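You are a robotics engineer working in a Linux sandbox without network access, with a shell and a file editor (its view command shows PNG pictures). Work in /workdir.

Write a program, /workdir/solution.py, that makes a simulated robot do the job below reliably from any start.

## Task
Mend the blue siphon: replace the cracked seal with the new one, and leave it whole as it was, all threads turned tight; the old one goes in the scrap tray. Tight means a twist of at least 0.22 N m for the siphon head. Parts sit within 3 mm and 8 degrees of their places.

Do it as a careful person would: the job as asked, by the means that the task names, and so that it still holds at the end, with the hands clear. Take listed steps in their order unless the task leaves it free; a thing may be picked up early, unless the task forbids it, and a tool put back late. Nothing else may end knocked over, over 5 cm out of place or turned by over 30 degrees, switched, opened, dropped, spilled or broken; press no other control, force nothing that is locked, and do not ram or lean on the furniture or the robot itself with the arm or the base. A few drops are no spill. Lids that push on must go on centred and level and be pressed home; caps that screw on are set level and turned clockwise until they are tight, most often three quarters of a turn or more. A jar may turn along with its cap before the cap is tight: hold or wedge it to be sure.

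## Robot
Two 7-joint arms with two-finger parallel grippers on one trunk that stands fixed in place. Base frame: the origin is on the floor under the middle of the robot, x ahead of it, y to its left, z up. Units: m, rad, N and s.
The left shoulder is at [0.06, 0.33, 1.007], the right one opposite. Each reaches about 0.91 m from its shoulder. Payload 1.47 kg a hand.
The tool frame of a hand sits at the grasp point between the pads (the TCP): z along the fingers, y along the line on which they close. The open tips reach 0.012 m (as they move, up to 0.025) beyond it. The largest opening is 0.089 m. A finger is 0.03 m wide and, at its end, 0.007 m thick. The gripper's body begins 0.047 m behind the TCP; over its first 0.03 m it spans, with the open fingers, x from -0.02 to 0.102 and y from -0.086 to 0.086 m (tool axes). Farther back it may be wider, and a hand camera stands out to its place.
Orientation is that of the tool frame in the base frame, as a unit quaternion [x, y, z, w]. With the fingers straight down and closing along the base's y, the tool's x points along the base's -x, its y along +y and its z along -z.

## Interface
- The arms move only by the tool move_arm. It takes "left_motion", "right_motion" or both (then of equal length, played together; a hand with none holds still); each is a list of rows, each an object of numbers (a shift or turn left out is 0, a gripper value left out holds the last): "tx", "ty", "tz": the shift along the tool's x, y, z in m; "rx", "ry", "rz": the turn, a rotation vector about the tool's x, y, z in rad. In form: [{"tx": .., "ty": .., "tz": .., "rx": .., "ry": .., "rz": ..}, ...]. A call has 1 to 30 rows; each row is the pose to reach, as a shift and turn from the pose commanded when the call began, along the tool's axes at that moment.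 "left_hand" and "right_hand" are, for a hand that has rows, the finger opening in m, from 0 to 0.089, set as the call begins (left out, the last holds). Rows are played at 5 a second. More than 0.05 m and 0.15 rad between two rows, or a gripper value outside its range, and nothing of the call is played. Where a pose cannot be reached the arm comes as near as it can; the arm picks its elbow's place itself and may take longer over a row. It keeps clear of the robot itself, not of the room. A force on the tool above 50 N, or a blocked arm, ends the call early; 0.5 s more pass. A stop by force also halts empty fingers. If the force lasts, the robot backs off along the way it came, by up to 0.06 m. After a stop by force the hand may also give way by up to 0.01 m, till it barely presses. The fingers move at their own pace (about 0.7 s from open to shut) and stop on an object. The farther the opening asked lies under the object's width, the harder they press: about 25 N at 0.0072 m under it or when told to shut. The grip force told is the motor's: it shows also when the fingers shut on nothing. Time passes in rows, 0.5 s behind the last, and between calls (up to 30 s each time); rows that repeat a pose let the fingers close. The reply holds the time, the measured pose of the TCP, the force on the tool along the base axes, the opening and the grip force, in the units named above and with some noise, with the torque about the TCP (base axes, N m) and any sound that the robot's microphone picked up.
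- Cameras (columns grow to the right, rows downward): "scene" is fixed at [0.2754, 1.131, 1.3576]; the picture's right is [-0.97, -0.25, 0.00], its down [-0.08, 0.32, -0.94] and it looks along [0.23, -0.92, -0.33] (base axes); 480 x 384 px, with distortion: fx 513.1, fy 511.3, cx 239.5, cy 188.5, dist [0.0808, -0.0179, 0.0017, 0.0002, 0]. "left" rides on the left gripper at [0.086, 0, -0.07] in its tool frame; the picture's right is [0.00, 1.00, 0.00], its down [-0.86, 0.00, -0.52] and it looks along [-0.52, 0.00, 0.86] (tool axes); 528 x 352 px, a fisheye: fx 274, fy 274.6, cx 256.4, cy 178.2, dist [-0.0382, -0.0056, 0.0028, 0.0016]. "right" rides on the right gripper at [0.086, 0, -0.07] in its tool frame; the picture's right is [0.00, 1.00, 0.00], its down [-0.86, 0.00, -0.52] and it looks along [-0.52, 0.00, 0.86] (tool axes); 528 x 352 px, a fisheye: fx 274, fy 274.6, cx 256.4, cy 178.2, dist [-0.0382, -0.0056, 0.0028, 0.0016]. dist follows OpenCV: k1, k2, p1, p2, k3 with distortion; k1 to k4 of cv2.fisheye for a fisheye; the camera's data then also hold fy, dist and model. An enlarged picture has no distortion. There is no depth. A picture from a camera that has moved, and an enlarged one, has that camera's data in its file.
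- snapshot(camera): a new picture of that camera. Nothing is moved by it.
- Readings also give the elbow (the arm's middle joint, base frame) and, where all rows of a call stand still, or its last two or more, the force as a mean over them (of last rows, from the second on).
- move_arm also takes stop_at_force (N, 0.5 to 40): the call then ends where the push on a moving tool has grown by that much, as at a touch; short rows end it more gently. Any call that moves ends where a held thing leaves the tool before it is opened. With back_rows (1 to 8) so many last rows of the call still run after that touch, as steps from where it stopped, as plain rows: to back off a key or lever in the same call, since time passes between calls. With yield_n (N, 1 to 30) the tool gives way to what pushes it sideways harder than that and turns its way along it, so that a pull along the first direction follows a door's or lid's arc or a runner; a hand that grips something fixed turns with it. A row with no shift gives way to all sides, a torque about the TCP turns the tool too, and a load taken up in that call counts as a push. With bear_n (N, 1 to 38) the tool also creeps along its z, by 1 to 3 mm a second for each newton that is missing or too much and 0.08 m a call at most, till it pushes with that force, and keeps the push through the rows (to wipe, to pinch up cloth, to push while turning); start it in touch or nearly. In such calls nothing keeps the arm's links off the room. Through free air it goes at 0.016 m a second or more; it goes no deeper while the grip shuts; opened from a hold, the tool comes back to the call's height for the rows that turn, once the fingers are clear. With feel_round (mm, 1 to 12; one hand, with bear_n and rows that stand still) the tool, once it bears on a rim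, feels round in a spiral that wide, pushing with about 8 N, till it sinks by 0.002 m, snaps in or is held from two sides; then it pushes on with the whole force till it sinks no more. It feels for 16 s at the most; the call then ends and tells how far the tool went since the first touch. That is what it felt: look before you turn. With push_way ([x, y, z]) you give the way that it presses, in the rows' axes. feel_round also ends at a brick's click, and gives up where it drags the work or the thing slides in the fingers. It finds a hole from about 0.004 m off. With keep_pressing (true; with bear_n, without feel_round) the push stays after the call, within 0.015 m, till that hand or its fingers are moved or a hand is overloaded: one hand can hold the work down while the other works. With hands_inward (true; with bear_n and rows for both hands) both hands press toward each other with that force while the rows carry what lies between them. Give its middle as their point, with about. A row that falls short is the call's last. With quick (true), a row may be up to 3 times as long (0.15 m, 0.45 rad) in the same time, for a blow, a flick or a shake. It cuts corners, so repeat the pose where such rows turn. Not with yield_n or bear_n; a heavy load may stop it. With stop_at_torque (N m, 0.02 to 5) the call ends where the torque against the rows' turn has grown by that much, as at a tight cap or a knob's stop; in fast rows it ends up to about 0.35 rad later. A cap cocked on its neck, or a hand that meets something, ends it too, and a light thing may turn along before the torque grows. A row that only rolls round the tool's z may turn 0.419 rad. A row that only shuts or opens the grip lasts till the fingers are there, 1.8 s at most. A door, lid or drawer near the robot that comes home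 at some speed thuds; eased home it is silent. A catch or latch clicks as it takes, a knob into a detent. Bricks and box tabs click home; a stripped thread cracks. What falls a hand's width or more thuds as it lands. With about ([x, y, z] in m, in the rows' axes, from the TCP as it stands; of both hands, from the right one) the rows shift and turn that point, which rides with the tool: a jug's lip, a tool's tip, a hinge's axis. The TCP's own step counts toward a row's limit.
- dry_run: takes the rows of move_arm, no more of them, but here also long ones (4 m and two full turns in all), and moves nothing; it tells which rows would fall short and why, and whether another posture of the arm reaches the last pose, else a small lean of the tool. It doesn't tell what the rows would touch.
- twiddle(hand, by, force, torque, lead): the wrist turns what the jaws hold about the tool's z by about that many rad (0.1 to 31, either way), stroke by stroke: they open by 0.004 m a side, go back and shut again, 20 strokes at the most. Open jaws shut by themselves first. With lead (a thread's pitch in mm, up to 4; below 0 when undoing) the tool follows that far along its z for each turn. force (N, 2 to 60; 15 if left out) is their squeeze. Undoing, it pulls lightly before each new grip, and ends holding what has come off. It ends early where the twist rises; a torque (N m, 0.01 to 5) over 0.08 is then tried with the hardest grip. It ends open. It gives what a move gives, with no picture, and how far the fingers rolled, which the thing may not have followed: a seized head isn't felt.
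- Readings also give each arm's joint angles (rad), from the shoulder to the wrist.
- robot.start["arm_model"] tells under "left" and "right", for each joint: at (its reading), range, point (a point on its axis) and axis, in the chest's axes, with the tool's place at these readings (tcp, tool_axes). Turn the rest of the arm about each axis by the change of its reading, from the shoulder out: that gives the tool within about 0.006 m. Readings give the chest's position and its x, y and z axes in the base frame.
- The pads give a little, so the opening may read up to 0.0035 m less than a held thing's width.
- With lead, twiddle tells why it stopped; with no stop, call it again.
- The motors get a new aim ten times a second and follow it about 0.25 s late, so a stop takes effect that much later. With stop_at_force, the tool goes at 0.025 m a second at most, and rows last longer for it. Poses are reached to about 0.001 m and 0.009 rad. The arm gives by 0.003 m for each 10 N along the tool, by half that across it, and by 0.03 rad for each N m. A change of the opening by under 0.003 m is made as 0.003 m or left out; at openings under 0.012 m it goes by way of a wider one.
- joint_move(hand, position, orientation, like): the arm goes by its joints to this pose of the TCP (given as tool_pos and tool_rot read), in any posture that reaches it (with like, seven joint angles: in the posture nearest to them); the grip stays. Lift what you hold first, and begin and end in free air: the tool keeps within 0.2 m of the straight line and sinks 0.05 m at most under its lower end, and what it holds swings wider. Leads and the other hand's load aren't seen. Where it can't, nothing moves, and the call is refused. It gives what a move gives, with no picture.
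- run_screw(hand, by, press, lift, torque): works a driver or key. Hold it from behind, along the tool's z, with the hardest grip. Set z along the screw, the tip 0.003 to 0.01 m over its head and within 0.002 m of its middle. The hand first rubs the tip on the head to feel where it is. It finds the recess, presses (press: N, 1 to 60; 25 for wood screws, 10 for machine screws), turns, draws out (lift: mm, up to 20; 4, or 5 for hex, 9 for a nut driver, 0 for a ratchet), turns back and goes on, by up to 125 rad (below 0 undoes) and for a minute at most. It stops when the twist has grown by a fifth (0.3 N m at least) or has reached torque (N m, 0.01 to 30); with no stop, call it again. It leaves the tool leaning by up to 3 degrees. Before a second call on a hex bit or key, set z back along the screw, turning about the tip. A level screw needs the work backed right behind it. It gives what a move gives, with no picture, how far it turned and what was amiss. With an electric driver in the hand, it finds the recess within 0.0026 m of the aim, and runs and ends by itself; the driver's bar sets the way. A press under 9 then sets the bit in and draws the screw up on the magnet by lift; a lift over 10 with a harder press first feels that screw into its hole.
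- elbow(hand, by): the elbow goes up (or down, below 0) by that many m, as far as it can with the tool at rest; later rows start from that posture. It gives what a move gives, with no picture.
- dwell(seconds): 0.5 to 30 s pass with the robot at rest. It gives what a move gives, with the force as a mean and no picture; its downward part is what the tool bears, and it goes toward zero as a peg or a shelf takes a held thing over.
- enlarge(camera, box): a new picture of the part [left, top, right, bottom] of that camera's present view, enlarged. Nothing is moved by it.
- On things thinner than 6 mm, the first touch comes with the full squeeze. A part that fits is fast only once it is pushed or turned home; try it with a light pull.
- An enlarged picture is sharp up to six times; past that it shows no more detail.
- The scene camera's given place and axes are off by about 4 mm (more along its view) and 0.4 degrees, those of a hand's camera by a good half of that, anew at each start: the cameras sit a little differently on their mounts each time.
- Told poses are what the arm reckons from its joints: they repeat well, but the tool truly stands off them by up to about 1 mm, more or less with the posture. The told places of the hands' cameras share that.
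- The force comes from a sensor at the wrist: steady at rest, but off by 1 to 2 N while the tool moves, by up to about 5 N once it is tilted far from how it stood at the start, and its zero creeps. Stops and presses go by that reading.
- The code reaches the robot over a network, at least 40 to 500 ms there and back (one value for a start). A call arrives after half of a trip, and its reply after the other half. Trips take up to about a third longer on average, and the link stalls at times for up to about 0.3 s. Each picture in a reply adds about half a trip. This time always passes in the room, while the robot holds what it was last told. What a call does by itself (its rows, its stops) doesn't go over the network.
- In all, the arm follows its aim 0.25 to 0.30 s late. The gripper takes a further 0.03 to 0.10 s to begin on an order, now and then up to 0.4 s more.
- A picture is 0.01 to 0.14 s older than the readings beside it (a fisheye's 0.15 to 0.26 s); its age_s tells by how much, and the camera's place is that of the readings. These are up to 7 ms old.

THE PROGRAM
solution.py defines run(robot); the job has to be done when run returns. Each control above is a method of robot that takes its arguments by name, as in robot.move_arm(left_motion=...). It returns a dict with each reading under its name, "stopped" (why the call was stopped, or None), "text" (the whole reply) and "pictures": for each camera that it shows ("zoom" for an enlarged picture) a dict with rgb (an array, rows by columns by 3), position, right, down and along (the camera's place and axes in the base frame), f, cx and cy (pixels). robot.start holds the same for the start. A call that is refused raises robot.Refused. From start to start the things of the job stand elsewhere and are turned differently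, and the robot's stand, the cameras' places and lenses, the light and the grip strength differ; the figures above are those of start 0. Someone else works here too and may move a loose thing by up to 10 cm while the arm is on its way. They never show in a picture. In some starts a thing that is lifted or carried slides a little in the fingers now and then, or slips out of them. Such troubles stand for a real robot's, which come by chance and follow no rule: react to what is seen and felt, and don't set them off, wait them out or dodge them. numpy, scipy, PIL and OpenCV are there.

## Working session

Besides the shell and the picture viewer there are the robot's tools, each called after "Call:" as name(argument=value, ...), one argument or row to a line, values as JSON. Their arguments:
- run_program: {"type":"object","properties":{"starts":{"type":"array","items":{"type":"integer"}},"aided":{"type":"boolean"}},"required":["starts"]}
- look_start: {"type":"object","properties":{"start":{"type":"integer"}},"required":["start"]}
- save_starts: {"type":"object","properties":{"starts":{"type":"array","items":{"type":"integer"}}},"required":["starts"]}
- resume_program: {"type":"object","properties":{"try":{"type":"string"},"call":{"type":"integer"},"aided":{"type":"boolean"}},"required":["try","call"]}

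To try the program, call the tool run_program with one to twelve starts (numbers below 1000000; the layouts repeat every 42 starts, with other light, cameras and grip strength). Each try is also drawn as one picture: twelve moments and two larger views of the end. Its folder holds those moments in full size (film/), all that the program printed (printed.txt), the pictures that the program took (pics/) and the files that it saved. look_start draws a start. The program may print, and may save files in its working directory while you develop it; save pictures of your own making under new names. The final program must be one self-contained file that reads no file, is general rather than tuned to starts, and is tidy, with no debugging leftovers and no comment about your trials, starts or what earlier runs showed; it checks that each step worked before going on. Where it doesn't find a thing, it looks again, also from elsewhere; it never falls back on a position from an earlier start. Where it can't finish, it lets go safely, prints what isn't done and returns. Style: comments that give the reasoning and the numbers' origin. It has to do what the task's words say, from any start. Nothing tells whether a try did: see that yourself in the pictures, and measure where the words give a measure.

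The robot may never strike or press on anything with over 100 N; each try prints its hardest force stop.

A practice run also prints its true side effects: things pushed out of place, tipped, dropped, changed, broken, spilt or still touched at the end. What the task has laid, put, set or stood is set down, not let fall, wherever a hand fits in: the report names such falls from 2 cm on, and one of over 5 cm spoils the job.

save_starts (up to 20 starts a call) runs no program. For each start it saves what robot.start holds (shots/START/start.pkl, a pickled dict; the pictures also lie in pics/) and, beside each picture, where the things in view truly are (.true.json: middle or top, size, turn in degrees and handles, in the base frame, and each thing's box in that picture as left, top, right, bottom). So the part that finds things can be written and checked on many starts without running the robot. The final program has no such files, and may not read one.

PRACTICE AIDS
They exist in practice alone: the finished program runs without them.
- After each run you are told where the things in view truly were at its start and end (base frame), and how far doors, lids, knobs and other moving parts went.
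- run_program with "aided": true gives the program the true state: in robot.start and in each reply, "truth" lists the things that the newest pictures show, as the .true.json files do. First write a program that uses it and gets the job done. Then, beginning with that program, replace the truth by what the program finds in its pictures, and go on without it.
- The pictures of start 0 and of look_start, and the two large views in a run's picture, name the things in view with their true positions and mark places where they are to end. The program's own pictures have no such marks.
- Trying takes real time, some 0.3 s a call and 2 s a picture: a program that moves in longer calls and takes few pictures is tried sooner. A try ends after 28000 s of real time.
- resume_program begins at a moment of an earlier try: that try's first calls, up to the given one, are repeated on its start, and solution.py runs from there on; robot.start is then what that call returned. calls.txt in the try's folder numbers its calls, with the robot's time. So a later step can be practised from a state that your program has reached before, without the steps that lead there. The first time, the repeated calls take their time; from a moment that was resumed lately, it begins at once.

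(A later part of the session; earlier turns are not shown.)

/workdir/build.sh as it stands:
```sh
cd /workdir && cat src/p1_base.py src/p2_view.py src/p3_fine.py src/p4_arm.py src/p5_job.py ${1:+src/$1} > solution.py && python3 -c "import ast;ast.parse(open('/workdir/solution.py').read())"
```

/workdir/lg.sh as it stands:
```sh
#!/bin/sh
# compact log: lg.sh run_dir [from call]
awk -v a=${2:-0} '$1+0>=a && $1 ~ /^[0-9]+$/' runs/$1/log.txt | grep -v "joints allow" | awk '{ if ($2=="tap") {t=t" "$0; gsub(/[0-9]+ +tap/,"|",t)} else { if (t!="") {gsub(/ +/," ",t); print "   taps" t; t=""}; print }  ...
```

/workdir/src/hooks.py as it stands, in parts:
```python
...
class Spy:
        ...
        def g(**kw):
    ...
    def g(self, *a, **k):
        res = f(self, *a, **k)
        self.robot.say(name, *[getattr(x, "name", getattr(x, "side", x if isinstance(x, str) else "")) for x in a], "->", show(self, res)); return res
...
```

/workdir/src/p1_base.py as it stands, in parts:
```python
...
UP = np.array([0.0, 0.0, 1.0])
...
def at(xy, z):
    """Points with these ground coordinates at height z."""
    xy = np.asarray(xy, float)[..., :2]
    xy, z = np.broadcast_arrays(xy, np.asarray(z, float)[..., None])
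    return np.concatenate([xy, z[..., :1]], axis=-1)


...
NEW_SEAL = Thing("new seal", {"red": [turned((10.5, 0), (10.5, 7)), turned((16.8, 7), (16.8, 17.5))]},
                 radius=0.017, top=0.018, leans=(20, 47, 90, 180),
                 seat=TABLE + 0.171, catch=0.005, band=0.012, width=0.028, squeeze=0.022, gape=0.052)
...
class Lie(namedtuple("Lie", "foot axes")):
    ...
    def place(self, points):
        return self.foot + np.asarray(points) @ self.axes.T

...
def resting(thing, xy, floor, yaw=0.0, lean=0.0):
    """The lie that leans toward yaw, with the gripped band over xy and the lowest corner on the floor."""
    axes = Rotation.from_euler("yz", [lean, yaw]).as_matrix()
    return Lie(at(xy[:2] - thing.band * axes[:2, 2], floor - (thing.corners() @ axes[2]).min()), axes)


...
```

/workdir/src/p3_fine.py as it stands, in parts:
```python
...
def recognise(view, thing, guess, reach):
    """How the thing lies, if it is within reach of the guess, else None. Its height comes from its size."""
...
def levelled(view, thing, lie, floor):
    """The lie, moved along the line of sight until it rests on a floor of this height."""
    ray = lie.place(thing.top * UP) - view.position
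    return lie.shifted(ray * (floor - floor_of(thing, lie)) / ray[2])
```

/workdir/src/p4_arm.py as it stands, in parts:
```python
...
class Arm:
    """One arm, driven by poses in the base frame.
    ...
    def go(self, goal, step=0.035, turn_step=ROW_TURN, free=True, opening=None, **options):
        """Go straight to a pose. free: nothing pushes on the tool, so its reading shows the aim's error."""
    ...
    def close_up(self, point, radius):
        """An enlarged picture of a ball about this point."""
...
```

Call:
run_program(
  starts=[13,36,37,4],
  aided=true,
)

```text
start 13: the program ran to its end; ended at 642 s after 376 calls; force stops 0; side effects: none; picture: runs/027_start13/film.png
truly, at the start (base frame, m): siphon flask middle [0.501, 0.158, 0.829], turned -84.0 degrees; new seal middle [0.49, -0.067, 0.753], turned -88.0 degrees; siphon head middle [0.501, 0.157, 0.938], turned -84.0 degrees; scrap top [0.64, 0.155, 0.744], turned -90.0 degrees; spares dish middle [0.49, -0.067, 0.746], turned -88.0 degrees; grate bar middle [0.434, -0.28, 0.757], turned 0.0 degrees; grate bar middle [0.47, -0.28, 0.757], turned 0.0 degrees
truly, at the end (base frame, m): siphon flask middle [0.501, 0.158, 0.829], turned -84.0 degrees; new seal middle [0.501, 0.158, 0.92], turned 112.0 degrees; siphon head middle [0.501, 0.157, 0.938], turned -84.0 degrees; cracked seal middle [0.643, 0.154, 0.753], turned -70.0 degrees; scrap top [0.64, 0.155, 0.744], turned -90.0 degrees; firebrick middle [0.428, -0.433, 0.751], turned 0.0 degrees; grate bar middle [0.434, -0.28, 0.757], turned 0.0 degrees; firebrick middle [0.428, -0.519, 0.751], turned 0.0 degrees; grate bar middle [0.47, -0.28, 0.757], turned 0.0 degrees
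done 376

start 36: the program ran to its end; ended at 339 s after 187 calls; force stops 0; side effects: none; picture: runs/027_start36/film.png
truly, at the start (base frame, m): siphon flask middle [0.4, 0.14, 0.829], turned -56.0 degrees; new seal middle [0.489, 0.0, 0.753], turned -127.0 degrees; siphon head middle [0.401, 0.139, 0.938], turned -56.0 degrees; scrap top [0.59, 0.205, 0.744], turned -90.0 degrees; spares dish middle [0.489, 0.0, 0.746], turned -127.0 degrees; grate bar middle [0.384, -0.23, 0.757], turned 0.0 degrees; grate bar middle [0.42, -0.23, 0.757], turned 0.0 degrees
truly, at the end (base frame, m): siphon flask middle [0.4, 0.139, 0.829], turned -54.0 degrees; new seal middle [0.4, 0.139, 0.92], turned -130.0 degrees; brass valve middle [0.472, -0.087, 0.75], turned -96.0 degrees; siphon head middle [0.645, 0.04, 0.775], turned -48.0 degrees; cracked seal middle [0.59, 0.205, 0.753], turned -58.0 degrees; scrap top [0.59, 0.205, 0.744], turned -90.0 degrees; grate bar middle [0.456, -0.23, 0.757], turned 0.0 degrees; grate bar middle [0.492, -0.23, 0.757], turned 0.0 degrees; grate bar middle [0.42, -0.23, 0.757], turned 0.0 degrees; bar rest middle [0.51, -0.23, 0.746], turned -90.0 degrees; grate bar middle [0.528, -0.23, 0.757], turned 0.0 degrees; grate bar middle [0.384, -0.23, 0.757], turned 0.0 degrees; grate bar middle [0.564, -0.23, 0.757], turned 0.0 degrees; spares dish middle [0.489, 0.0, 0.746], turned -127.0 degrees; grate bar middle [0.6, -0.23, 0.757], turned 0.0 degrees; grate bar middle [0.636, -0.23, 0.757], turned 0.0 degrees
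FAILED 187 Unfinished('neither hand has the reach and the room to move the valve')

start 37: the program ran to its end; ended at 251 s after 137 calls; force stops 0; side effects: ss worn is still touched; picture: runs/027_start37/film.png
truly, at the start (base frame, m): siphon flask middle [0.606, -0.12, 0.829], turned -78.0 degrees; new seal middle [0.691, -0.256, 0.753], turned -76.0 degrees; siphon head middle [0.606, -0.121, 0.938], turned -78.0 degrees; scrap top [0.756, -0.096, 0.744], turned 99.0 degrees
truly, at the end (base frame, m): siphon flask middle [0.606, -0.12, 0.829], turned -79.0 degrees; new seal middle [0.691, -0.256, 0.753], turned -76.0 degrees; brass valve middle [0.554, -0.251, 0.752], turned -81.0 degrees; siphon head middle [0.576, 0.012, 0.775], turned -37.0 degrees; cracked seal middle [0.691, -0.245, 0.972], turned -79.0 degrees; scrap top [0.756, -0.096, 0.744], turned 99.0 degrees; spares dish middle [0.691, -0.256, 0.746], turned -76.0 degrees; scrap tray middle [0.756, -0.096, 0.754], turned 99.0 degrees; grate bar middle [0.692, -0.43, 0.757], turned 0.0 degrees; grate bar middle [0.656, -0.43, 0.757], turned 0.0 degrees; grate bar middle [0.728, -0.43, 0.757], turned 0.0 degrees; grate bar middle [0.62, -0.43, 0.757], turned 0.0 degrees; grate bar middle [0.764, -0.43, 0.757], turned 0.0 degrees; bar rest middle [0.71, -0.43, 0.746], turned -90.0 degrees; grate bar middle [0.584, -0.43, 0.757], turned 0.0 degrees; grate bar middle [0.8, -0.43, 0.757], turned 0.0 degrees
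FAILED 137 Unfinished('the scrap tray is nowhere to be seen')

start 4: the program ran to its end; ended at 542 s after 284 calls; force stops 0; side effects: none; picture: runs/027_start4/film.png
truly, at the start (base frame, m): siphon flask middle [0.514, 0.133, 0.829], turned -105.0 degrees; new seal middle [0.448, -0.107, 0.753], turned -103.0 degrees; siphon head middle [0.514, 0.133, 0.938], turned -105.0 degrees; scrap top [0.64, 0.155, 0.744], turned -90.0 degrees; spares dish middle [0.448, -0.107, 0.746], turned -103.0 degrees; grate bar middle [0.434, -0.28, 0.757], turned 0.0 degrees; grate bar middle [0.47, -0.28, 0.757], turned 0.0 degrees; grate bar middle [0.506, -0.28, 0.757], turned 0.0 degrees
truly, at the end (base frame, m): siphon flask middle [0.513, 0.132, 0.829], turned -105.0 degrees; new seal middle [0.513, 0.133, 0.92], turned -104.0 degrees; siphon head middle [0.513, 0.132, 0.938], turned -108.0 degrees; cracked seal middle [0.641, 0.155, 0.753], turned -146.0 degrees; scrap top [0.64, 0.155, 0.744], turned -90.0 degrees; firebrick middle [0.428, -0.433, 0.751], turned 0.0 degrees; grate bar middle [0.434, -0.28, 0.757], turned 0.0 degrees; firebrick middle [0.428, -0.519, 0.751], turned 0.0 degrees; grate bar middle [0.47, -0.28, 0.757], turned 0.0 degrees
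done 284
```

```bash
cd /workdir && ./lg.sh 027_start13 140 260 | grep -v "slip\|undone"; echo; ./lg.sh 027_start36 150; echo; ./lg.sh 027_start37 115; echo;  ./lg.sh 027_start4 150 300| grep -v "look\|slip"
```

```text
143 look l scrap tray yaw 293 [641.8 153.5 754. ] y 0.1 lean 0 q [0.66] dg [-1.2 0.5 0. ] err [ 1.8 -1.5 0. ] -90.00 0
145 look l cracked seal yaw 293 [642.6 153.2 751.8] q [0.96] dg [-0.6 0.6 -1.2] err [-0.4 -0.8 -1.2] -70.00 0
145 move cracked seal tray -> None
145 choose_hand new seal flask -> ('left', 297, 0)
150 look l new seal yaw 297 [490.4 -68.4 752.3] q [1.0] dg [-1.6 -0.4 -0.7] err [ 0.4 -1.4 -0.7] -88.00 0
157 take left new seal -> True
160 look l flask yaw 299 [501.4 157.1 829. ] q [1.0] dg [-0.5 0.5 0. ] err [0.4 0.1 0. ] -84.00 0
165 lower left -> 7.40
 taps | [-0.4 -0.9] 7.36 | [0.4 0.5] 7.06 | [-1.6 0.1] 7.16 | [ 1.4 -0.8] 0.26
175 look l new seal yaw 299 [504.1 155.2 919.3] q [0.97] dg [ 1.2 -1.1 -0.7] err [ 2.1 -2.8 -0.7] -86.00 0
175 choose_hand new seal table -> ('left', 299, 0)
178 look l new seal yaw 299 [503. 156.8 920.8] q [0.99] dg [-1.1 1.5 0.8] err [ 1. -1.2 0.8] -86.00 0
185 take left new seal -> True
191 lower left -> 0.10
195 look l new seal yaw 190 [541.3 50.9 750.1] q [1.0] dg [ 1. -1.3 1.1] err [ 0.3 -0.1 1.1] 97.00 0
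195 choose_hand new seal flask -> ('left', 120, 0)
198 look l new seal yaw 190 [541.5 49.8 749.8] q [1.0] dg [ 0.5 -1.1 0.8] err [ 0.5 -1.2 0.8] 97.00 0
205 take left new seal -> True
208 look l flask yaw 119 [500. 157.5 829. ] q [1.0] dg [-1.4 0.4 0. ] err [-1. -0.5 0. ] -84.00 0
213 lower left -> 6.80
 taps | [-0.4 -0.4] 6.79 | [0.9 1.1] 6.59 | [ 1. -0.3] 6.69 | [-0.9 0.3] 6.39 | [-0.1 -2.1] 6.59 | [-0.1 1.9] 6.69 | [-1. -0.9] 6.69 | [ 0.8 -1.3] 6.69 | [-1.7 0.9] 6.59 | [-0.6 0.3] 6.79 | [1.6 0.7] 6.49 | [-1.9 -1.1] 6.59 | [ 2.4 -0.5] 6.39 | [-0.8 2.1] 6.69
247 look l new seal yaw 119 [501.6 156.6 919.6] q [1.0] dg [-0.3 0.9 -0.4] err [ 0.6 -0.4 -0.4] 102.00 0
247 move new seal flask -> None
247 choose_hand valve flask -> ('left', 94, 0)
250 look l valve yaw 124 [424.3 60.3 750.9] q [1.0] dg [-2.6 -0.1 -1.6] err [ 0.3 -0.7 -1.1] -59.00 0
257 take left valve -> True
260 look l new seal yaw 99 [501.6 156.4 919.7] q [1.0] dg [-0.1 -0.1 -0.3] err [ 0.6 -0.6 -0.3] 102.00 0
264 lower left -> -0.10
 taps | [-0.3 0.3] -0.12
268 look l valve yaw 99 [500.3 156.9 934.3] q [1.0] dg [-1. 0.3 -1.2] err [-0.7 -0.1 -1.7] -54.00 0
268 move valve flask -> None
272 look l head yaw 134 [648.9 -21.2 774.5] y -46.4 lean 0 q [0.85] dg [-0.3 0.1 -0.5] err [-0.1 -1.2 -0.5] -47.00 0
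279 take left head -> True
283 look l valve yaw 90 [501.3 156.1 935.5] q [1.0] dg [ 0.9 -0.5 0. ] err [ 0.3 -0.9 -0.5] -54.00 0
287 look l valve yaw 90 [501.6 156.9 936. ] q [1.0] dg [0.3 0.7 0.5] err [ 0.6 -0.1 -0. ] -54.00 0
292 look l valve yaw 90 [501.5 157.3 936.5] q [1.0] dg [-0.1 0.4 1. ] err [ 1.5 -0.7 0.5] -54.00 0
297 lower left -> 6.30
297 short 6.35 [ 0.3 -0.1]
298 ! left stopped in row 3 (left hand): it sank and bears again, or is held from two sides; the commanded pose is now the measured one [('the left tool went since the first touch', [-0.0005, -0.0017, -0.0059])]
298 short 0.05 [-0. -1.5]
298 short 0.05 [-0. -1.5]
298 set_head_on -> True
365 ! left stopped in row 21 (left hand): the torque grew by the amount asked; the commanded pose is now the measured one []
372 screw_head_down -> True
374 look l head yaw 97 [501. 156.7 938.2] y -83.5 lean 0 q [0.76] dg [-0. -0. 0.2] err [ 0. -0.3 0.2] -84.00 0

150 look l new seal yaw 272 [489.2 0.3 752.5] q [1.0] dg [ 1.2 0.3 -0.5] err [ 0.2 0.3 -0.5] -127.00 0
157 take left new seal -> True
160 look l flask yaw 271 [399.4 139.8 829. ] q [1.0] dg [-1. -0.3 0. ] err [-0.6 0.8 0. ] -54.00 0
165 lower left -> -0.20
 taps | [ 0.5 -0.5] -0.23
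169 look l new seal yaw 271 [399.9 138.9 920.2] q [0.81] dg [ 0.1 -0.4 0.2] err [-0.1 -0.1 0.2] -130.00 0
169 move new seal flask -> None
169 choose_hand valve flask -> ('left', 268, 0)
171 look l valve yaw 268 [371. -74.9 752.1] q [0.94] dg [-0.5 -0.3 -0.4] err [-1. 0.1 0.1] -78.00 0
178 take left valve -> True
179 ! left stopped in row 6 (left hand): the held thing left the tool; the commanded pose is now the measured one [('heard', 'thud')]
183 look l valve NONE None
185 scan left valve -> [array([470.4, -87. , 740. ]), array([ 403.1, -163.9, 744. ]), array([ 440.1, -163.9, 744. ])]
187 look l valve yaw 268 [471.3 -86.8 750.4] y -6.5 lean 92 q [0.34] dg [-11.5 1.6 10.8] err [-0.7 0.2 0.4] -96.00 91
187 recover -> None
187 Traceback (most recent call last):

118 lower right -> -0.40
122 look r valve yaw -21 [ 555.2 -251. 752.9] q [0.95] dg [-0.9 0.8 0.4] err [1.2 0. 0.9] -81.00 0
122 move valve table -> None
122 choose_hand cracked seal tray -> ('right', -19, 8)
125 look r cracked seal yaw -19 [ 606.7 -120.1 920.6] q [0.98] dg [-0.7 1.8 0.6] err [ 0.7 -0.1 0.6] -78.00 0
132 take right cracked seal -> True
132 scan right scrap tray -> []
132 scan right scrap tray -> []
132 scan right scrap tray -> []
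132 scan right scrap tray -> []
132 scan right scrap tray -> []
135 scan right scrap tray -> []
137 scan right scrap tray -> []
137 scan right scrap tray -> []
137 Traceback (most recent call last):

156 take left new seal -> True
164 lower left -> -0.10
 taps | [0.3 0.2] -0.10
168 move new seal flask -> None
168 choose_hand valve flask -> ('left', 281, 0)
177 take left valve -> True
184 lower left -> -0.00
 taps | [ 0.2 -0.4] -0.00
188 move valve flask -> None
198 take left head -> True
215 lower left -> 7.60
215 short 7.55 [ 0.6 -0.4]
216 ! left stopped in row 3 (left hand): it sank and bears again, or is held from two sides; the commanded pose is now the measured one [('the left tool went since the first touch', [-0.0019, -0.0015, -0.0058])]
216 short 1.55 [-1.2 -2.1]
216 short 1.55 [-1.2 -2.1]
216 set_head_on -> True
221 undone 808.23 None
232 undone 632.98 None
243 undone 453.09 None
254 undone 273.72 None
265 undone 92.87 None
273 ! left stopped in row 22 (left hand): the torque grew by the amount asked; the commanded pose is now the measured one []
276 undone -3.32 stopped in row 22 (left hand): the torque grew by the amount asked; the commanded pose is now the measured one
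280 screw_head_down -> True
```

```bash
cd /workdir && cat > src/x_feel.py <<'E'

def run(robot):
    np.set_printoptions(precision=2,suppress=True)
    arm=Arm(robot,'left'); g=resting(NEW_SEAL,np.array([.502,.158]),NEW_SEAL.seat); p0=arm.pose
    def m():
        v=arm.close_up(g.place(.018*UP),.042); l=levelled(v,NEW_SEAL,recognise(v,NEW_SEAL,g,.02),NEW_SEAL.seat); return l.foot[:2]*1000, v.picture.get('age_s')
    for d in ((.06,0),(0,.06),(-.06,0)):
        arm.go(p0._replace(pos=p0.pos+at(np.array(d),0.)),step=.04); arm.go(p0,step=.04)
        a=m(); b=m(); robot.dwell(seconds=1); print(d,a,b,m())
E
sh build.sh x_feel.py; sed -n '174,176p' runs/027_start13/calls.txt
```

```text
174 305.2 s move_arm
175 305.2 s enlarge
176 307.1 s move_arm
```

Call:
resume_program(
  try="027_start13",
  call=174,
)

```text
start 13: the program crashed; ended at 307 s after 2 calls; force stops 0; side effects: none; picture: runs/028_start13/film.png
truly, at the start (base frame, m): siphon flask middle [0.501, 0.158, 0.829], turned -84.0 degrees; new seal middle [0.49, -0.067, 0.753], turned -88.0 degrees; siphon head middle [0.501, 0.157, 0.938], turned -84.0 degrees; scrap top [0.64, 0.155, 0.744], turned -90.0 degrees; spares dish middle [0.49, -0.067, 0.746], turned -88.0 degrees; grate bar middle [0.434, -0.28, 0.757], turned 0.0 degrees; grate bar middle [0.47, -0.28, 0.757], turned 0.0 degrees
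truly, at the end (base frame, m): siphon flask middle [0.501, 0.157, 0.829], turned -84.0 degrees; new seal middle [0.502, 0.158, 0.92], turned -86.0 degrees; brass valve middle [0.424, 0.061, 0.752], turned -59.0 degrees; siphon head middle [0.649, -0.02, 0.775], turned -47.0 degrees; cracked seal middle [0.643, 0.154, 0.753], turned -70.0 degrees; scrap top [0.64, 0.155, 0.744], turned -90.0 degrees; scrap tray middle [0.64, 0.155, 0.754], turned -90.0 degrees; spares dish middle [0.489, -0.067, 0.746], turned -88.0 degrees; firebrick middle [0.428, -0.433, 0.751], turned 0.0 degrees; siphon leaflet middle [0.912, 0.01, 0.873], turned -90.0 degrees; grate bar middle [0.434, -0.28, 0.757], turned 0.0 degrees; firebrick middle [0.428, -0.519, 0.751], turned 0.0 degrees; grate bar middle [0.47, -0.28, 0.757], turned 0.0 degrees
Traceback (most recent call last):
  File "solution.py", line 1416, in run
    a=m(); b=m(); robot.dwell(seconds=1); print(d,a,b,m())
  File "solution.py", line 1413, in m
    v=arm.close_up(g.place(.018*UP),.042); l=levelled(v,NEW_SEAL,recognise(v,NEW_SEAL,g,.02),NEW_SEAL.seat); return l.foot[:2]*1000, v.picture.get('age_s')
  File "solution.py", line 622, in close_up
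    lens = dict(self.robot.start["pictures"][self.side])
                ~~~~~~~~~~~~~~~~~~~~~~~~~~~~^^^^^^^^^^^
KeyError: 'left'
```

```bash
cd /workdir; ls; wc -l src/*; cat build.sh; cat ed.py; cat lg.sh
```

```text
build.sh
cs.py
data.py
dev.py
e1.py
e2.py
e3.py
e4.py
e5.py
e6.py
e7.py
e8.py
ed.py
geo.py
lg.sh
mk.sh
mont.py
my
old
pics
runs
shots
solution.py
src
start0
t1.py
t10.py
t11.py
t12.py
t13.py
t14.py
t15.py
t2.py
t3.py
t4.py
t5.py
t6.py
t7.py
t8.py
t9.py
tab.py
   62 src/hooks.py
   68 src/hooks_v1.py
  148 src/p1_base.py
  149 src/p2_view.py
  162 src/p3_fine.py
  214 src/p4_arm.py
  734 src/p5_job.py
   16 src/x.py
    9 src/x_feel.py
   20 src/x_tol.py
 1582 total
cd /workdir && cat src/p1_base.py src/p2_view.py src/p3_fine.py src/p4_arm.py src/p5_job.py ${1:+src/$1} > solution.py && python3 -c "import ast;ast.parse(open('/workdir/solution.py').read())"
def edit(p,pairs):
    s=open(p).read()
    for a,b in pairs:
        assert s.count(a)==1,(s.count(a),a)
        s=s.replace(a,b)
    open(p,'w').write(s)
def cut(p,a,b,new):
    s=open(p).read(); assert s.count(a)==1,(s.count(a),a); i=s.index(a); j=s.index(b,i) if b else len(s); open(p,'w').write(s[:i]+new+s[j:])
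J='src/p5_job.py'; F='src/p3_fine.py'; B='src/p1_base.py'; A='src/p4_arm.py'; V='src/p2_view.py'
#!/bin/sh
# compact log: lg.sh run_dir [from call]
awk -v a=${2:-0} '$1+0>=a && $1 ~ /^[0-9]+$/' runs/$1/log.txt | grep -v "joints allow" | awk '{ if ($2=="tap") {t=t" "$0; gsub(/[0-9]+ +tap/,"|",t)} else { if (t!="") {gsub(/ +/," ",t); print "   taps" t; t=""}; print } }' | sed 's/ \+/ /g; s/dguess/dg/; s/y -0.0 lean 0 //' | cut -c1-${3:-330}
```

```bash
cd /workdir; cat src/p1_base.py src/p2_view.py
```

```text
"""Mend the blue siphon: swap its cracked seal for the new one.

The head is unscrewed and set aside, the brass valve that stands in the seal is set aside, the cracked seal
goes into the scrap tray, and the siphon is put together again as its instruction board shows: seal (stem
down), valve, head. One hand holds the flask's neck while the other turns the head.

Lengths are in m, angles in rad, places in the base frame unless a comment says otherwise.
"""
from collections import namedtuple
from dataclasses import dataclass, replace

import cv2
import numpy as np
from scipy.spatial.transform import Rotation

DEG = np.pi / 180
UP = np.array([0.0, 0.0, 1.0])


class Unfinished(Exception):
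    """The job can't be taken any further; the message says why."""


class Dropped(Exception):
    """A part has slipped out of the fingers."""


def wrap(angle):
    return (angle + np.pi) % (2 * np.pi) - np.pi


def heading(angle):
    return np.array([np.cos(angle), np.sin(angle)])


def bearing(vector):
    return np.arctan2(vector[1], vector[0])


def yaw_of(axes):
    """The turn about the vertical of a frame whose y axis is about level."""
    return np.arctan2(-axes[0, 1], axes[1, 1])


def at(xy, z):
    """Points with these ground coordinates at height z."""
    xy = np.asarray(xy, float)[..., :2]
    xy, z = np.broadcast_arrays(xy, np.asarray(z, float)[..., None])
    return np.concatenate([xy, z[..., :1]], axis=-1)


def apart(a, b):
    return float(np.hypot(a[0] - b[0], a[1] - b[1]))


# ---------------------------------------------------------------------------------------------------------
# The things. Their sizes are measured on enlarged pictures of them; their places are always looked up.
# ---------------------------------------------------------------------------------------------------------
TABLE = 0.74                      # height of the table top
LINER = TABLE + 0.004             # and of the floors of the dish and the tray
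FLASK_RADIUS = 0.042
NECK_GRIP = TABLE + 0.145         # the neck is bare from 0.126 to 0.163 up, and a finger is 0.03 wide
NECK_WIDTH = 0.042
PITCH = 0.003                     # of the head's thread
THREAD = 1074 * DEG               # from where the thread starts to where the head is tight
LOOSE = PITCH * THREAD / (2 * np.pi)        # so it stands this much higher on the thread's start


def turned(*profile):
    """The corners of a round piece, from pairs of radius and height in mm."""
    circle = heading(np.arange(0, 360, 7.5) * DEG).T
    return np.concatenate([at(radius * circle, height) for radius, height in profile]) / 1000


def bar(width, *profile):
    """The corners of a flat piece, from its side view in mm."""
    return np.array([(x, side * width / 2, z) for x, z in profile for side in (-1, 1)]) / 1000


@dataclass(eq=False)
class Thing:
    """Heights count from the thing's foot, except seat. The head's x axis points along its spout."""
    name: str
    shape: dict             # convex pieces, listed under the tone that sets them off from their surroundings
    radius: float
    top: float              # height of the edge by which it is located
    face: dict = None       # all that shows of it from above, where that isn't its shape
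    yaws: tuple = (0,)      # the turns (degrees) at which it looks different
    leans: tuple = ()       # the leans (degrees) at which to look for it when it doesn't stand upright
    seat: float = 0.0       # height of its foot when it is home in the flask
    catch: float = 0.0      # it stops more than this short of its seat when it lands on the edge there
    band: float = 0.0       # the height at which it is gripped
    width: float = 0.0      # what the opening reads on it
    squeeze: float = 0.0    # the opening asked to hold it: 0.007 under its width gives the full force
    gape: float = 0.0       # the opening on the way down

    def corners(self):
        return np.concatenate([piece for pieces in self.shape.values() for piece in pieces] + [np.zeros((1, 3))])


HEAD = Thing("head", {"red": [bar(13.6, (1.7, 70.4), (-51.3, 63.9), (-51, 59.5), (3.5, 65.3)),
                              bar(13.6, (-51.3, 63.9), (-56.8, 53.9), (-55.5, 51.6), (-51, 59.5))],
                      "grey": [turned((24.3, 20), (24.3, 49), (23.4, 54), (22.3, 58), (19.5, 61), (10, 65))]},
             radius=0.026, top=0.052, yaws=range(0, 360, 10), leans=(-30, -15, 15, 30),
             seat=TABLE + 0.163, catch=0.005, band=0.0235, width=0.0486, squeeze=0.038, gape=0.076)
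VALVE = Thing("valve", {"yellow": [turned((5.2, 0), (5.9, 2), (5.9, 6)), turned((10.2, 6), (10.2, 17.9), (4, 19.6)),
                                   turned((4, 19), (4, 25))]},
              radius=0.0105, top=0.018, face={"yellow": [turned((10.35, 17), (10.35, 17.8))]}, leans=(20, 53, 90, 133),
              seat=TABLE + 0.183, catch=0.0035, band=0.012, width=0.0208, squeeze=0.012, gape=0.044)
NEW_SEAL = Thing("new seal", {"red": [turned((10.5, 0), (10.5, 7)), turned((16.8, 7), (16.8, 17.5))]},
                 radius=0.017, top=0.018, leans=(20, 47, 90, 180),
                 seat=TABLE + 0.171, catch=0.005, band=0.012, width=0.028, squeeze=0.022, gape=0.052)
OLD_SEAL = replace(NEW_SEAL, name="cracked seal", shape={"dark": NEW_SEAL.shape["red"]})
# The neck is located by the black hole in the floor of its bore, which is sharper than its chamfered rim.
NECK = Thing("flask", {"bright": [turned((19.55, 14.5), (19.55, 15))]}, radius=0.02, top=0.0058,
             face={"dark": [turned((3.9, 5.7), (3.9, 5.8))]}, seat=HEAD.seat)
TRAY = Thing("scrap tray", {"yellow": [bar(100, (-50, 27), (-50, 28), (50, 28), (50, 27))]},
             radius=0.071, top=0.028, yaws=range(0, 90, 5))


class Lie(namedtuple("Lie", "foot axes")):
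    """How a thing lies: the place of its foot, and its axes."""

    def place(self, points):
        return self.foot + np.asarray(points) @ self.axes.T

    def shifted(self, by):
        return Lie(self.foot + by, self.axes)

    @property
    def upright(self):
        return self.axes[2, 2] > np.cos(8 * DEG)


def resting(thing, xy, floor, yaw=0.0, lean=0.0):
    """The lie that leans toward yaw, with the gripped band over xy and the lowest corner on the floor."""
    axes = Rotation.from_euler("yz", [lean, yaw]).as_matrix()
    return Lie(at(xy[:2] - thing.band * axes[:2, 2], floor - (thing.corners() @ axes[2]).min()), axes)


def middle(thing, lie):
    return lie.place(thing.band * UP)


def floor_of(thing, lie):
    return lie.place(thing.corners())[:, 2].min()


# ---------------------------------------------------------------------------------------------------------
# Pictures
# ---------------------------------------------------------------------------------------------------------
# Hue range (degrees) and saturation range of each paint. Sun and shade change a paint's brightness tenfold
# but these only a little, so brightness is left out.
PAINTS = {
    "red": (-20, 21, 0.60, 1.0),
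    "yellow": (33, 57, 0.60, 1.0),
    "flask": (198, 234, 0.66, 1.0),
    "table": (183, 226, 0.20, 0.66),
}


def paint_mask(rgb, paint):
    hue, saturation, value = cv2.split(cv2.cvtColor(rgb.astype(np.float32) / 255, cv2.COLOR_RGB2HSV))
    low, high, pale, deep = PAINTS[paint]
    # Below 4 % of full brightness the grain decides the hue.
    return ((hue - low) % 360 <= high - low) & (saturation >= pale) & (saturation <= deep) & (value > 0.04)


class View:
    """A picture with its camera. shift corrects the camera's told place."""

    def __init__(self, picture, shift=(0.0, 0.0, 0.0)):
        self.picture = picture
        self.rgb = np.asarray(picture["rgb"])
        self.position = np.array(picture["position"], float) + shift
        u, _, vt = np.linalg.svd(np.array([picture["right"], picture["down"], picture["along"]], float).T)
        self.axes = u @ vt

    def project(self, points):
        """Pixels of points; those behind the camera come out far outside the picture."""
        x, y, z = np.moveaxis((np.asarray(points, float) - self.position) @ self.axes, -1, 0)
        model, k = self.picture.get("model"), self.picture.get("dist")
        if model == "fisheye":
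            r = np.hypot(x, y) + 1e-12
            t = np.arctan2(r, z)
            scale = t * (1 + k[0] * t**2 + k[1] * t**4 + k[2] * t**6 + k[3] * t**8) / r
            u, v, valid = x * scale, y * scale, t < 1.0          # the lens goes black beyond 1 rad
        else:
            valid = z > 0.5 * np.hypot(x, y)
            u, v = x / np.where(valid, z, 1), y / np.where(valid, z, 1)
            if model == "radial":
                r2 = u * u + v * v
                gain = 1 + k[0] * r2 + k[1] * r2**2 + k[4] * r2**3
                u, v = (u * gain + 2 * k[2] * u * v + k[3] * (r2 + 2 * u * u),
                        v * gain + k[2] * (r2 + 2 * v * v) + 2 * k[3] * u * v)
        f = self.picture["f"]
        pixels = np.stack([f * u + self.picture["cx"], self.picture.get("fy", f) * v + self.picture["cy"]], -1)
        return np.where(valid[..., None], pixels, -1e3)

    def sees(self, points):
        pixels = self.project(points)
        return ((pixels >= 0) & (pixels <= np.array(self.rgb.shape[1::-1]) - 1)).all(-1)

    def sample(self, points, image=None):
        """Values of the picture, or of an image made from it, at a 2-d array of points; 0 where unseen."""
        image = self.rgb if image is None else image
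        pixels = self.project(points).astype(np.float32)
        return cv2.remap(image.astype(np.float32), pixels[..., 0], pixels[..., 1], cv2.INTER_LINEAR)

    def share(self, paint, points):
        return self.sample(points, paint_mask(self.rgb, paint))


def square(centre, half, cell):
    """Ground coordinates of a square of cells: x grows along the first index, y along the second."""
    steps = np.arange(-half, half + cell / 2, cell)
    return np.stack(np.meshgrid(centre[0] + steps, centre[1] + steps, indexing="ij"), -1)


def ring_mean(image, inner, outer, cell):
    """For each cell, the image's mean between two distances from it."""
    distance = np.linalg.norm(square((0, 0), np.ceil(outer / cell) * cell, cell), axis=-1)
    kernel = ((distance >= inner) & (distance <= outer)).astype(np.float32)
    return cv2.filter2D(image.astype(np.float32), -1, kernel / kernel.sum(), borderType=cv2.BORDER_CONSTANT)


def peak(score, cells):
    index = np.unravel_index(np.argmax(score), score.shape)
    return cells[index], float(score[index])


# ---------------------------------------------------------------------------------------------------------
# Finding things from afar. Each view is laid onto level planes; a thing lies where the views agree.
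# ---------------------------------------------------------------------------------------------------------
CELL = 0.004
FIELD = square((0.58, 0.0), 0.42, CELL)         # all of the table that the arms can reach


def spot_flask(views):
    """The flask's axis: deep blue fills its body in every view, and ends at its sides."""
    score = np.zeros(FIELD.shape[:2])
    for view in views:
        blue = paint_mask(view.rgb, "flask")
        away = FIELD - view.position[:2]
        across = away[..., ::-1] * [-1, 1] / (np.linalg.norm(away, axis=-1, keepdims=True) + 1e-9)
        weights = {-0.055: -0.5, -0.03: 1, 0.0: 1, 0.03: 1, 0.055: -0.5}
        heights = (0.03, 0.05, 0.07, 0.09)
        seen = sum(weight * view.sample(at(FIELD + offset * across, TABLE + z), blue)
                   for offset, weight in weights.items() for z in heights) / (3 * len(heights))
        # The root favours a place that all views support over one that a single view fills.
        score += np.sqrt(np.clip(seen, 0, 1))
    place, best = peak(cv2.GaussianBlur(score, (0, 0), 1.5), FIELD)
    return place if best > 1.15 else None


def bare_table(views, flask):
    """Cells that show the table's paint in a view that isn't looking at them through the flask."""
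    votes = np.zeros(FIELD.shape[:2])
    for view in views:
        hidden = np.zeros(votes.shape, bool)
        for z in np.arange(0.0, 0.14, 0.02):
            crossing = FIELD + (view.position[:2] - FIELD) * z / (view.position[2] - TABLE)
            hidden |= np.linalg.norm(crossing - flask, axis=-1) < FLASK_RADIUS + 0.008
        votes += (view.share("table", at(FIELD, TABLE)) > 0.5) & ~hidden
    bare = cv2.morphologyEx((votes > 0).astype(np.uint8), cv2.MORPH_OPEN, np.ones((3, 3), np.uint8))
    labels = cv2.connectedComponents(bare, connectivity=4)[1]
    around = labels[(np.linalg.norm(FIELD - flask, axis=-1) < 0.15) & (bare > 0)]
    return labels == np.bincount(around).argmax() if around.size else bare > 0


def spot_board(bare):
    """The x of the instruction board's foot: behind it, only narrow strips of the table show."""
    widths = bare.sum(axis=1)
    rows = np.flatnonzero(widths > 0.4 * widths.max())
    return FIELD[rows[-1], 0, 0] - 0.02          # the board may stand askew by that much


def spot_tray(views, bare):
    """The middle of the yellow tray, which is 0.1 wide and 0.028 high."""
    yellow = [view.share("yellow", at(FIELD, TABLE + 0.014)) for view in views]
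    agreed = np.minimum(sum(yellow), 2) / 2
    score = ring_mean(agreed, 0, 0.05, CELL) - ring_mean(agreed, 0.07, 0.085, CELL)
    place, best = peak(score * (ring_mean(bare, 0.07, 0.1, CELL) > 0.2), FIELD)
    return place if best > 0.4 else None


def spot_new_seal(views, bare):
    """A red ring at table level, seen twice. The board's red drawings have no table around them."""
    scores = []
    for view in views:
        red = view.share("red", at(FIELD, TABLE + 0.016))
        scores.append(np.clip(ring_mean(red, 0, 0.017, CELL) - 2 * ring_mean(red, 0.028, 0.04, CELL), 0, 1))
    second = np.sort(scores, axis=0)[-2]
    place, best = peak(second * (ring_mean(bare, 0.05, 0.1, CELL) > 0.2), FIELD)
    return place if best > 0.3 else None
```

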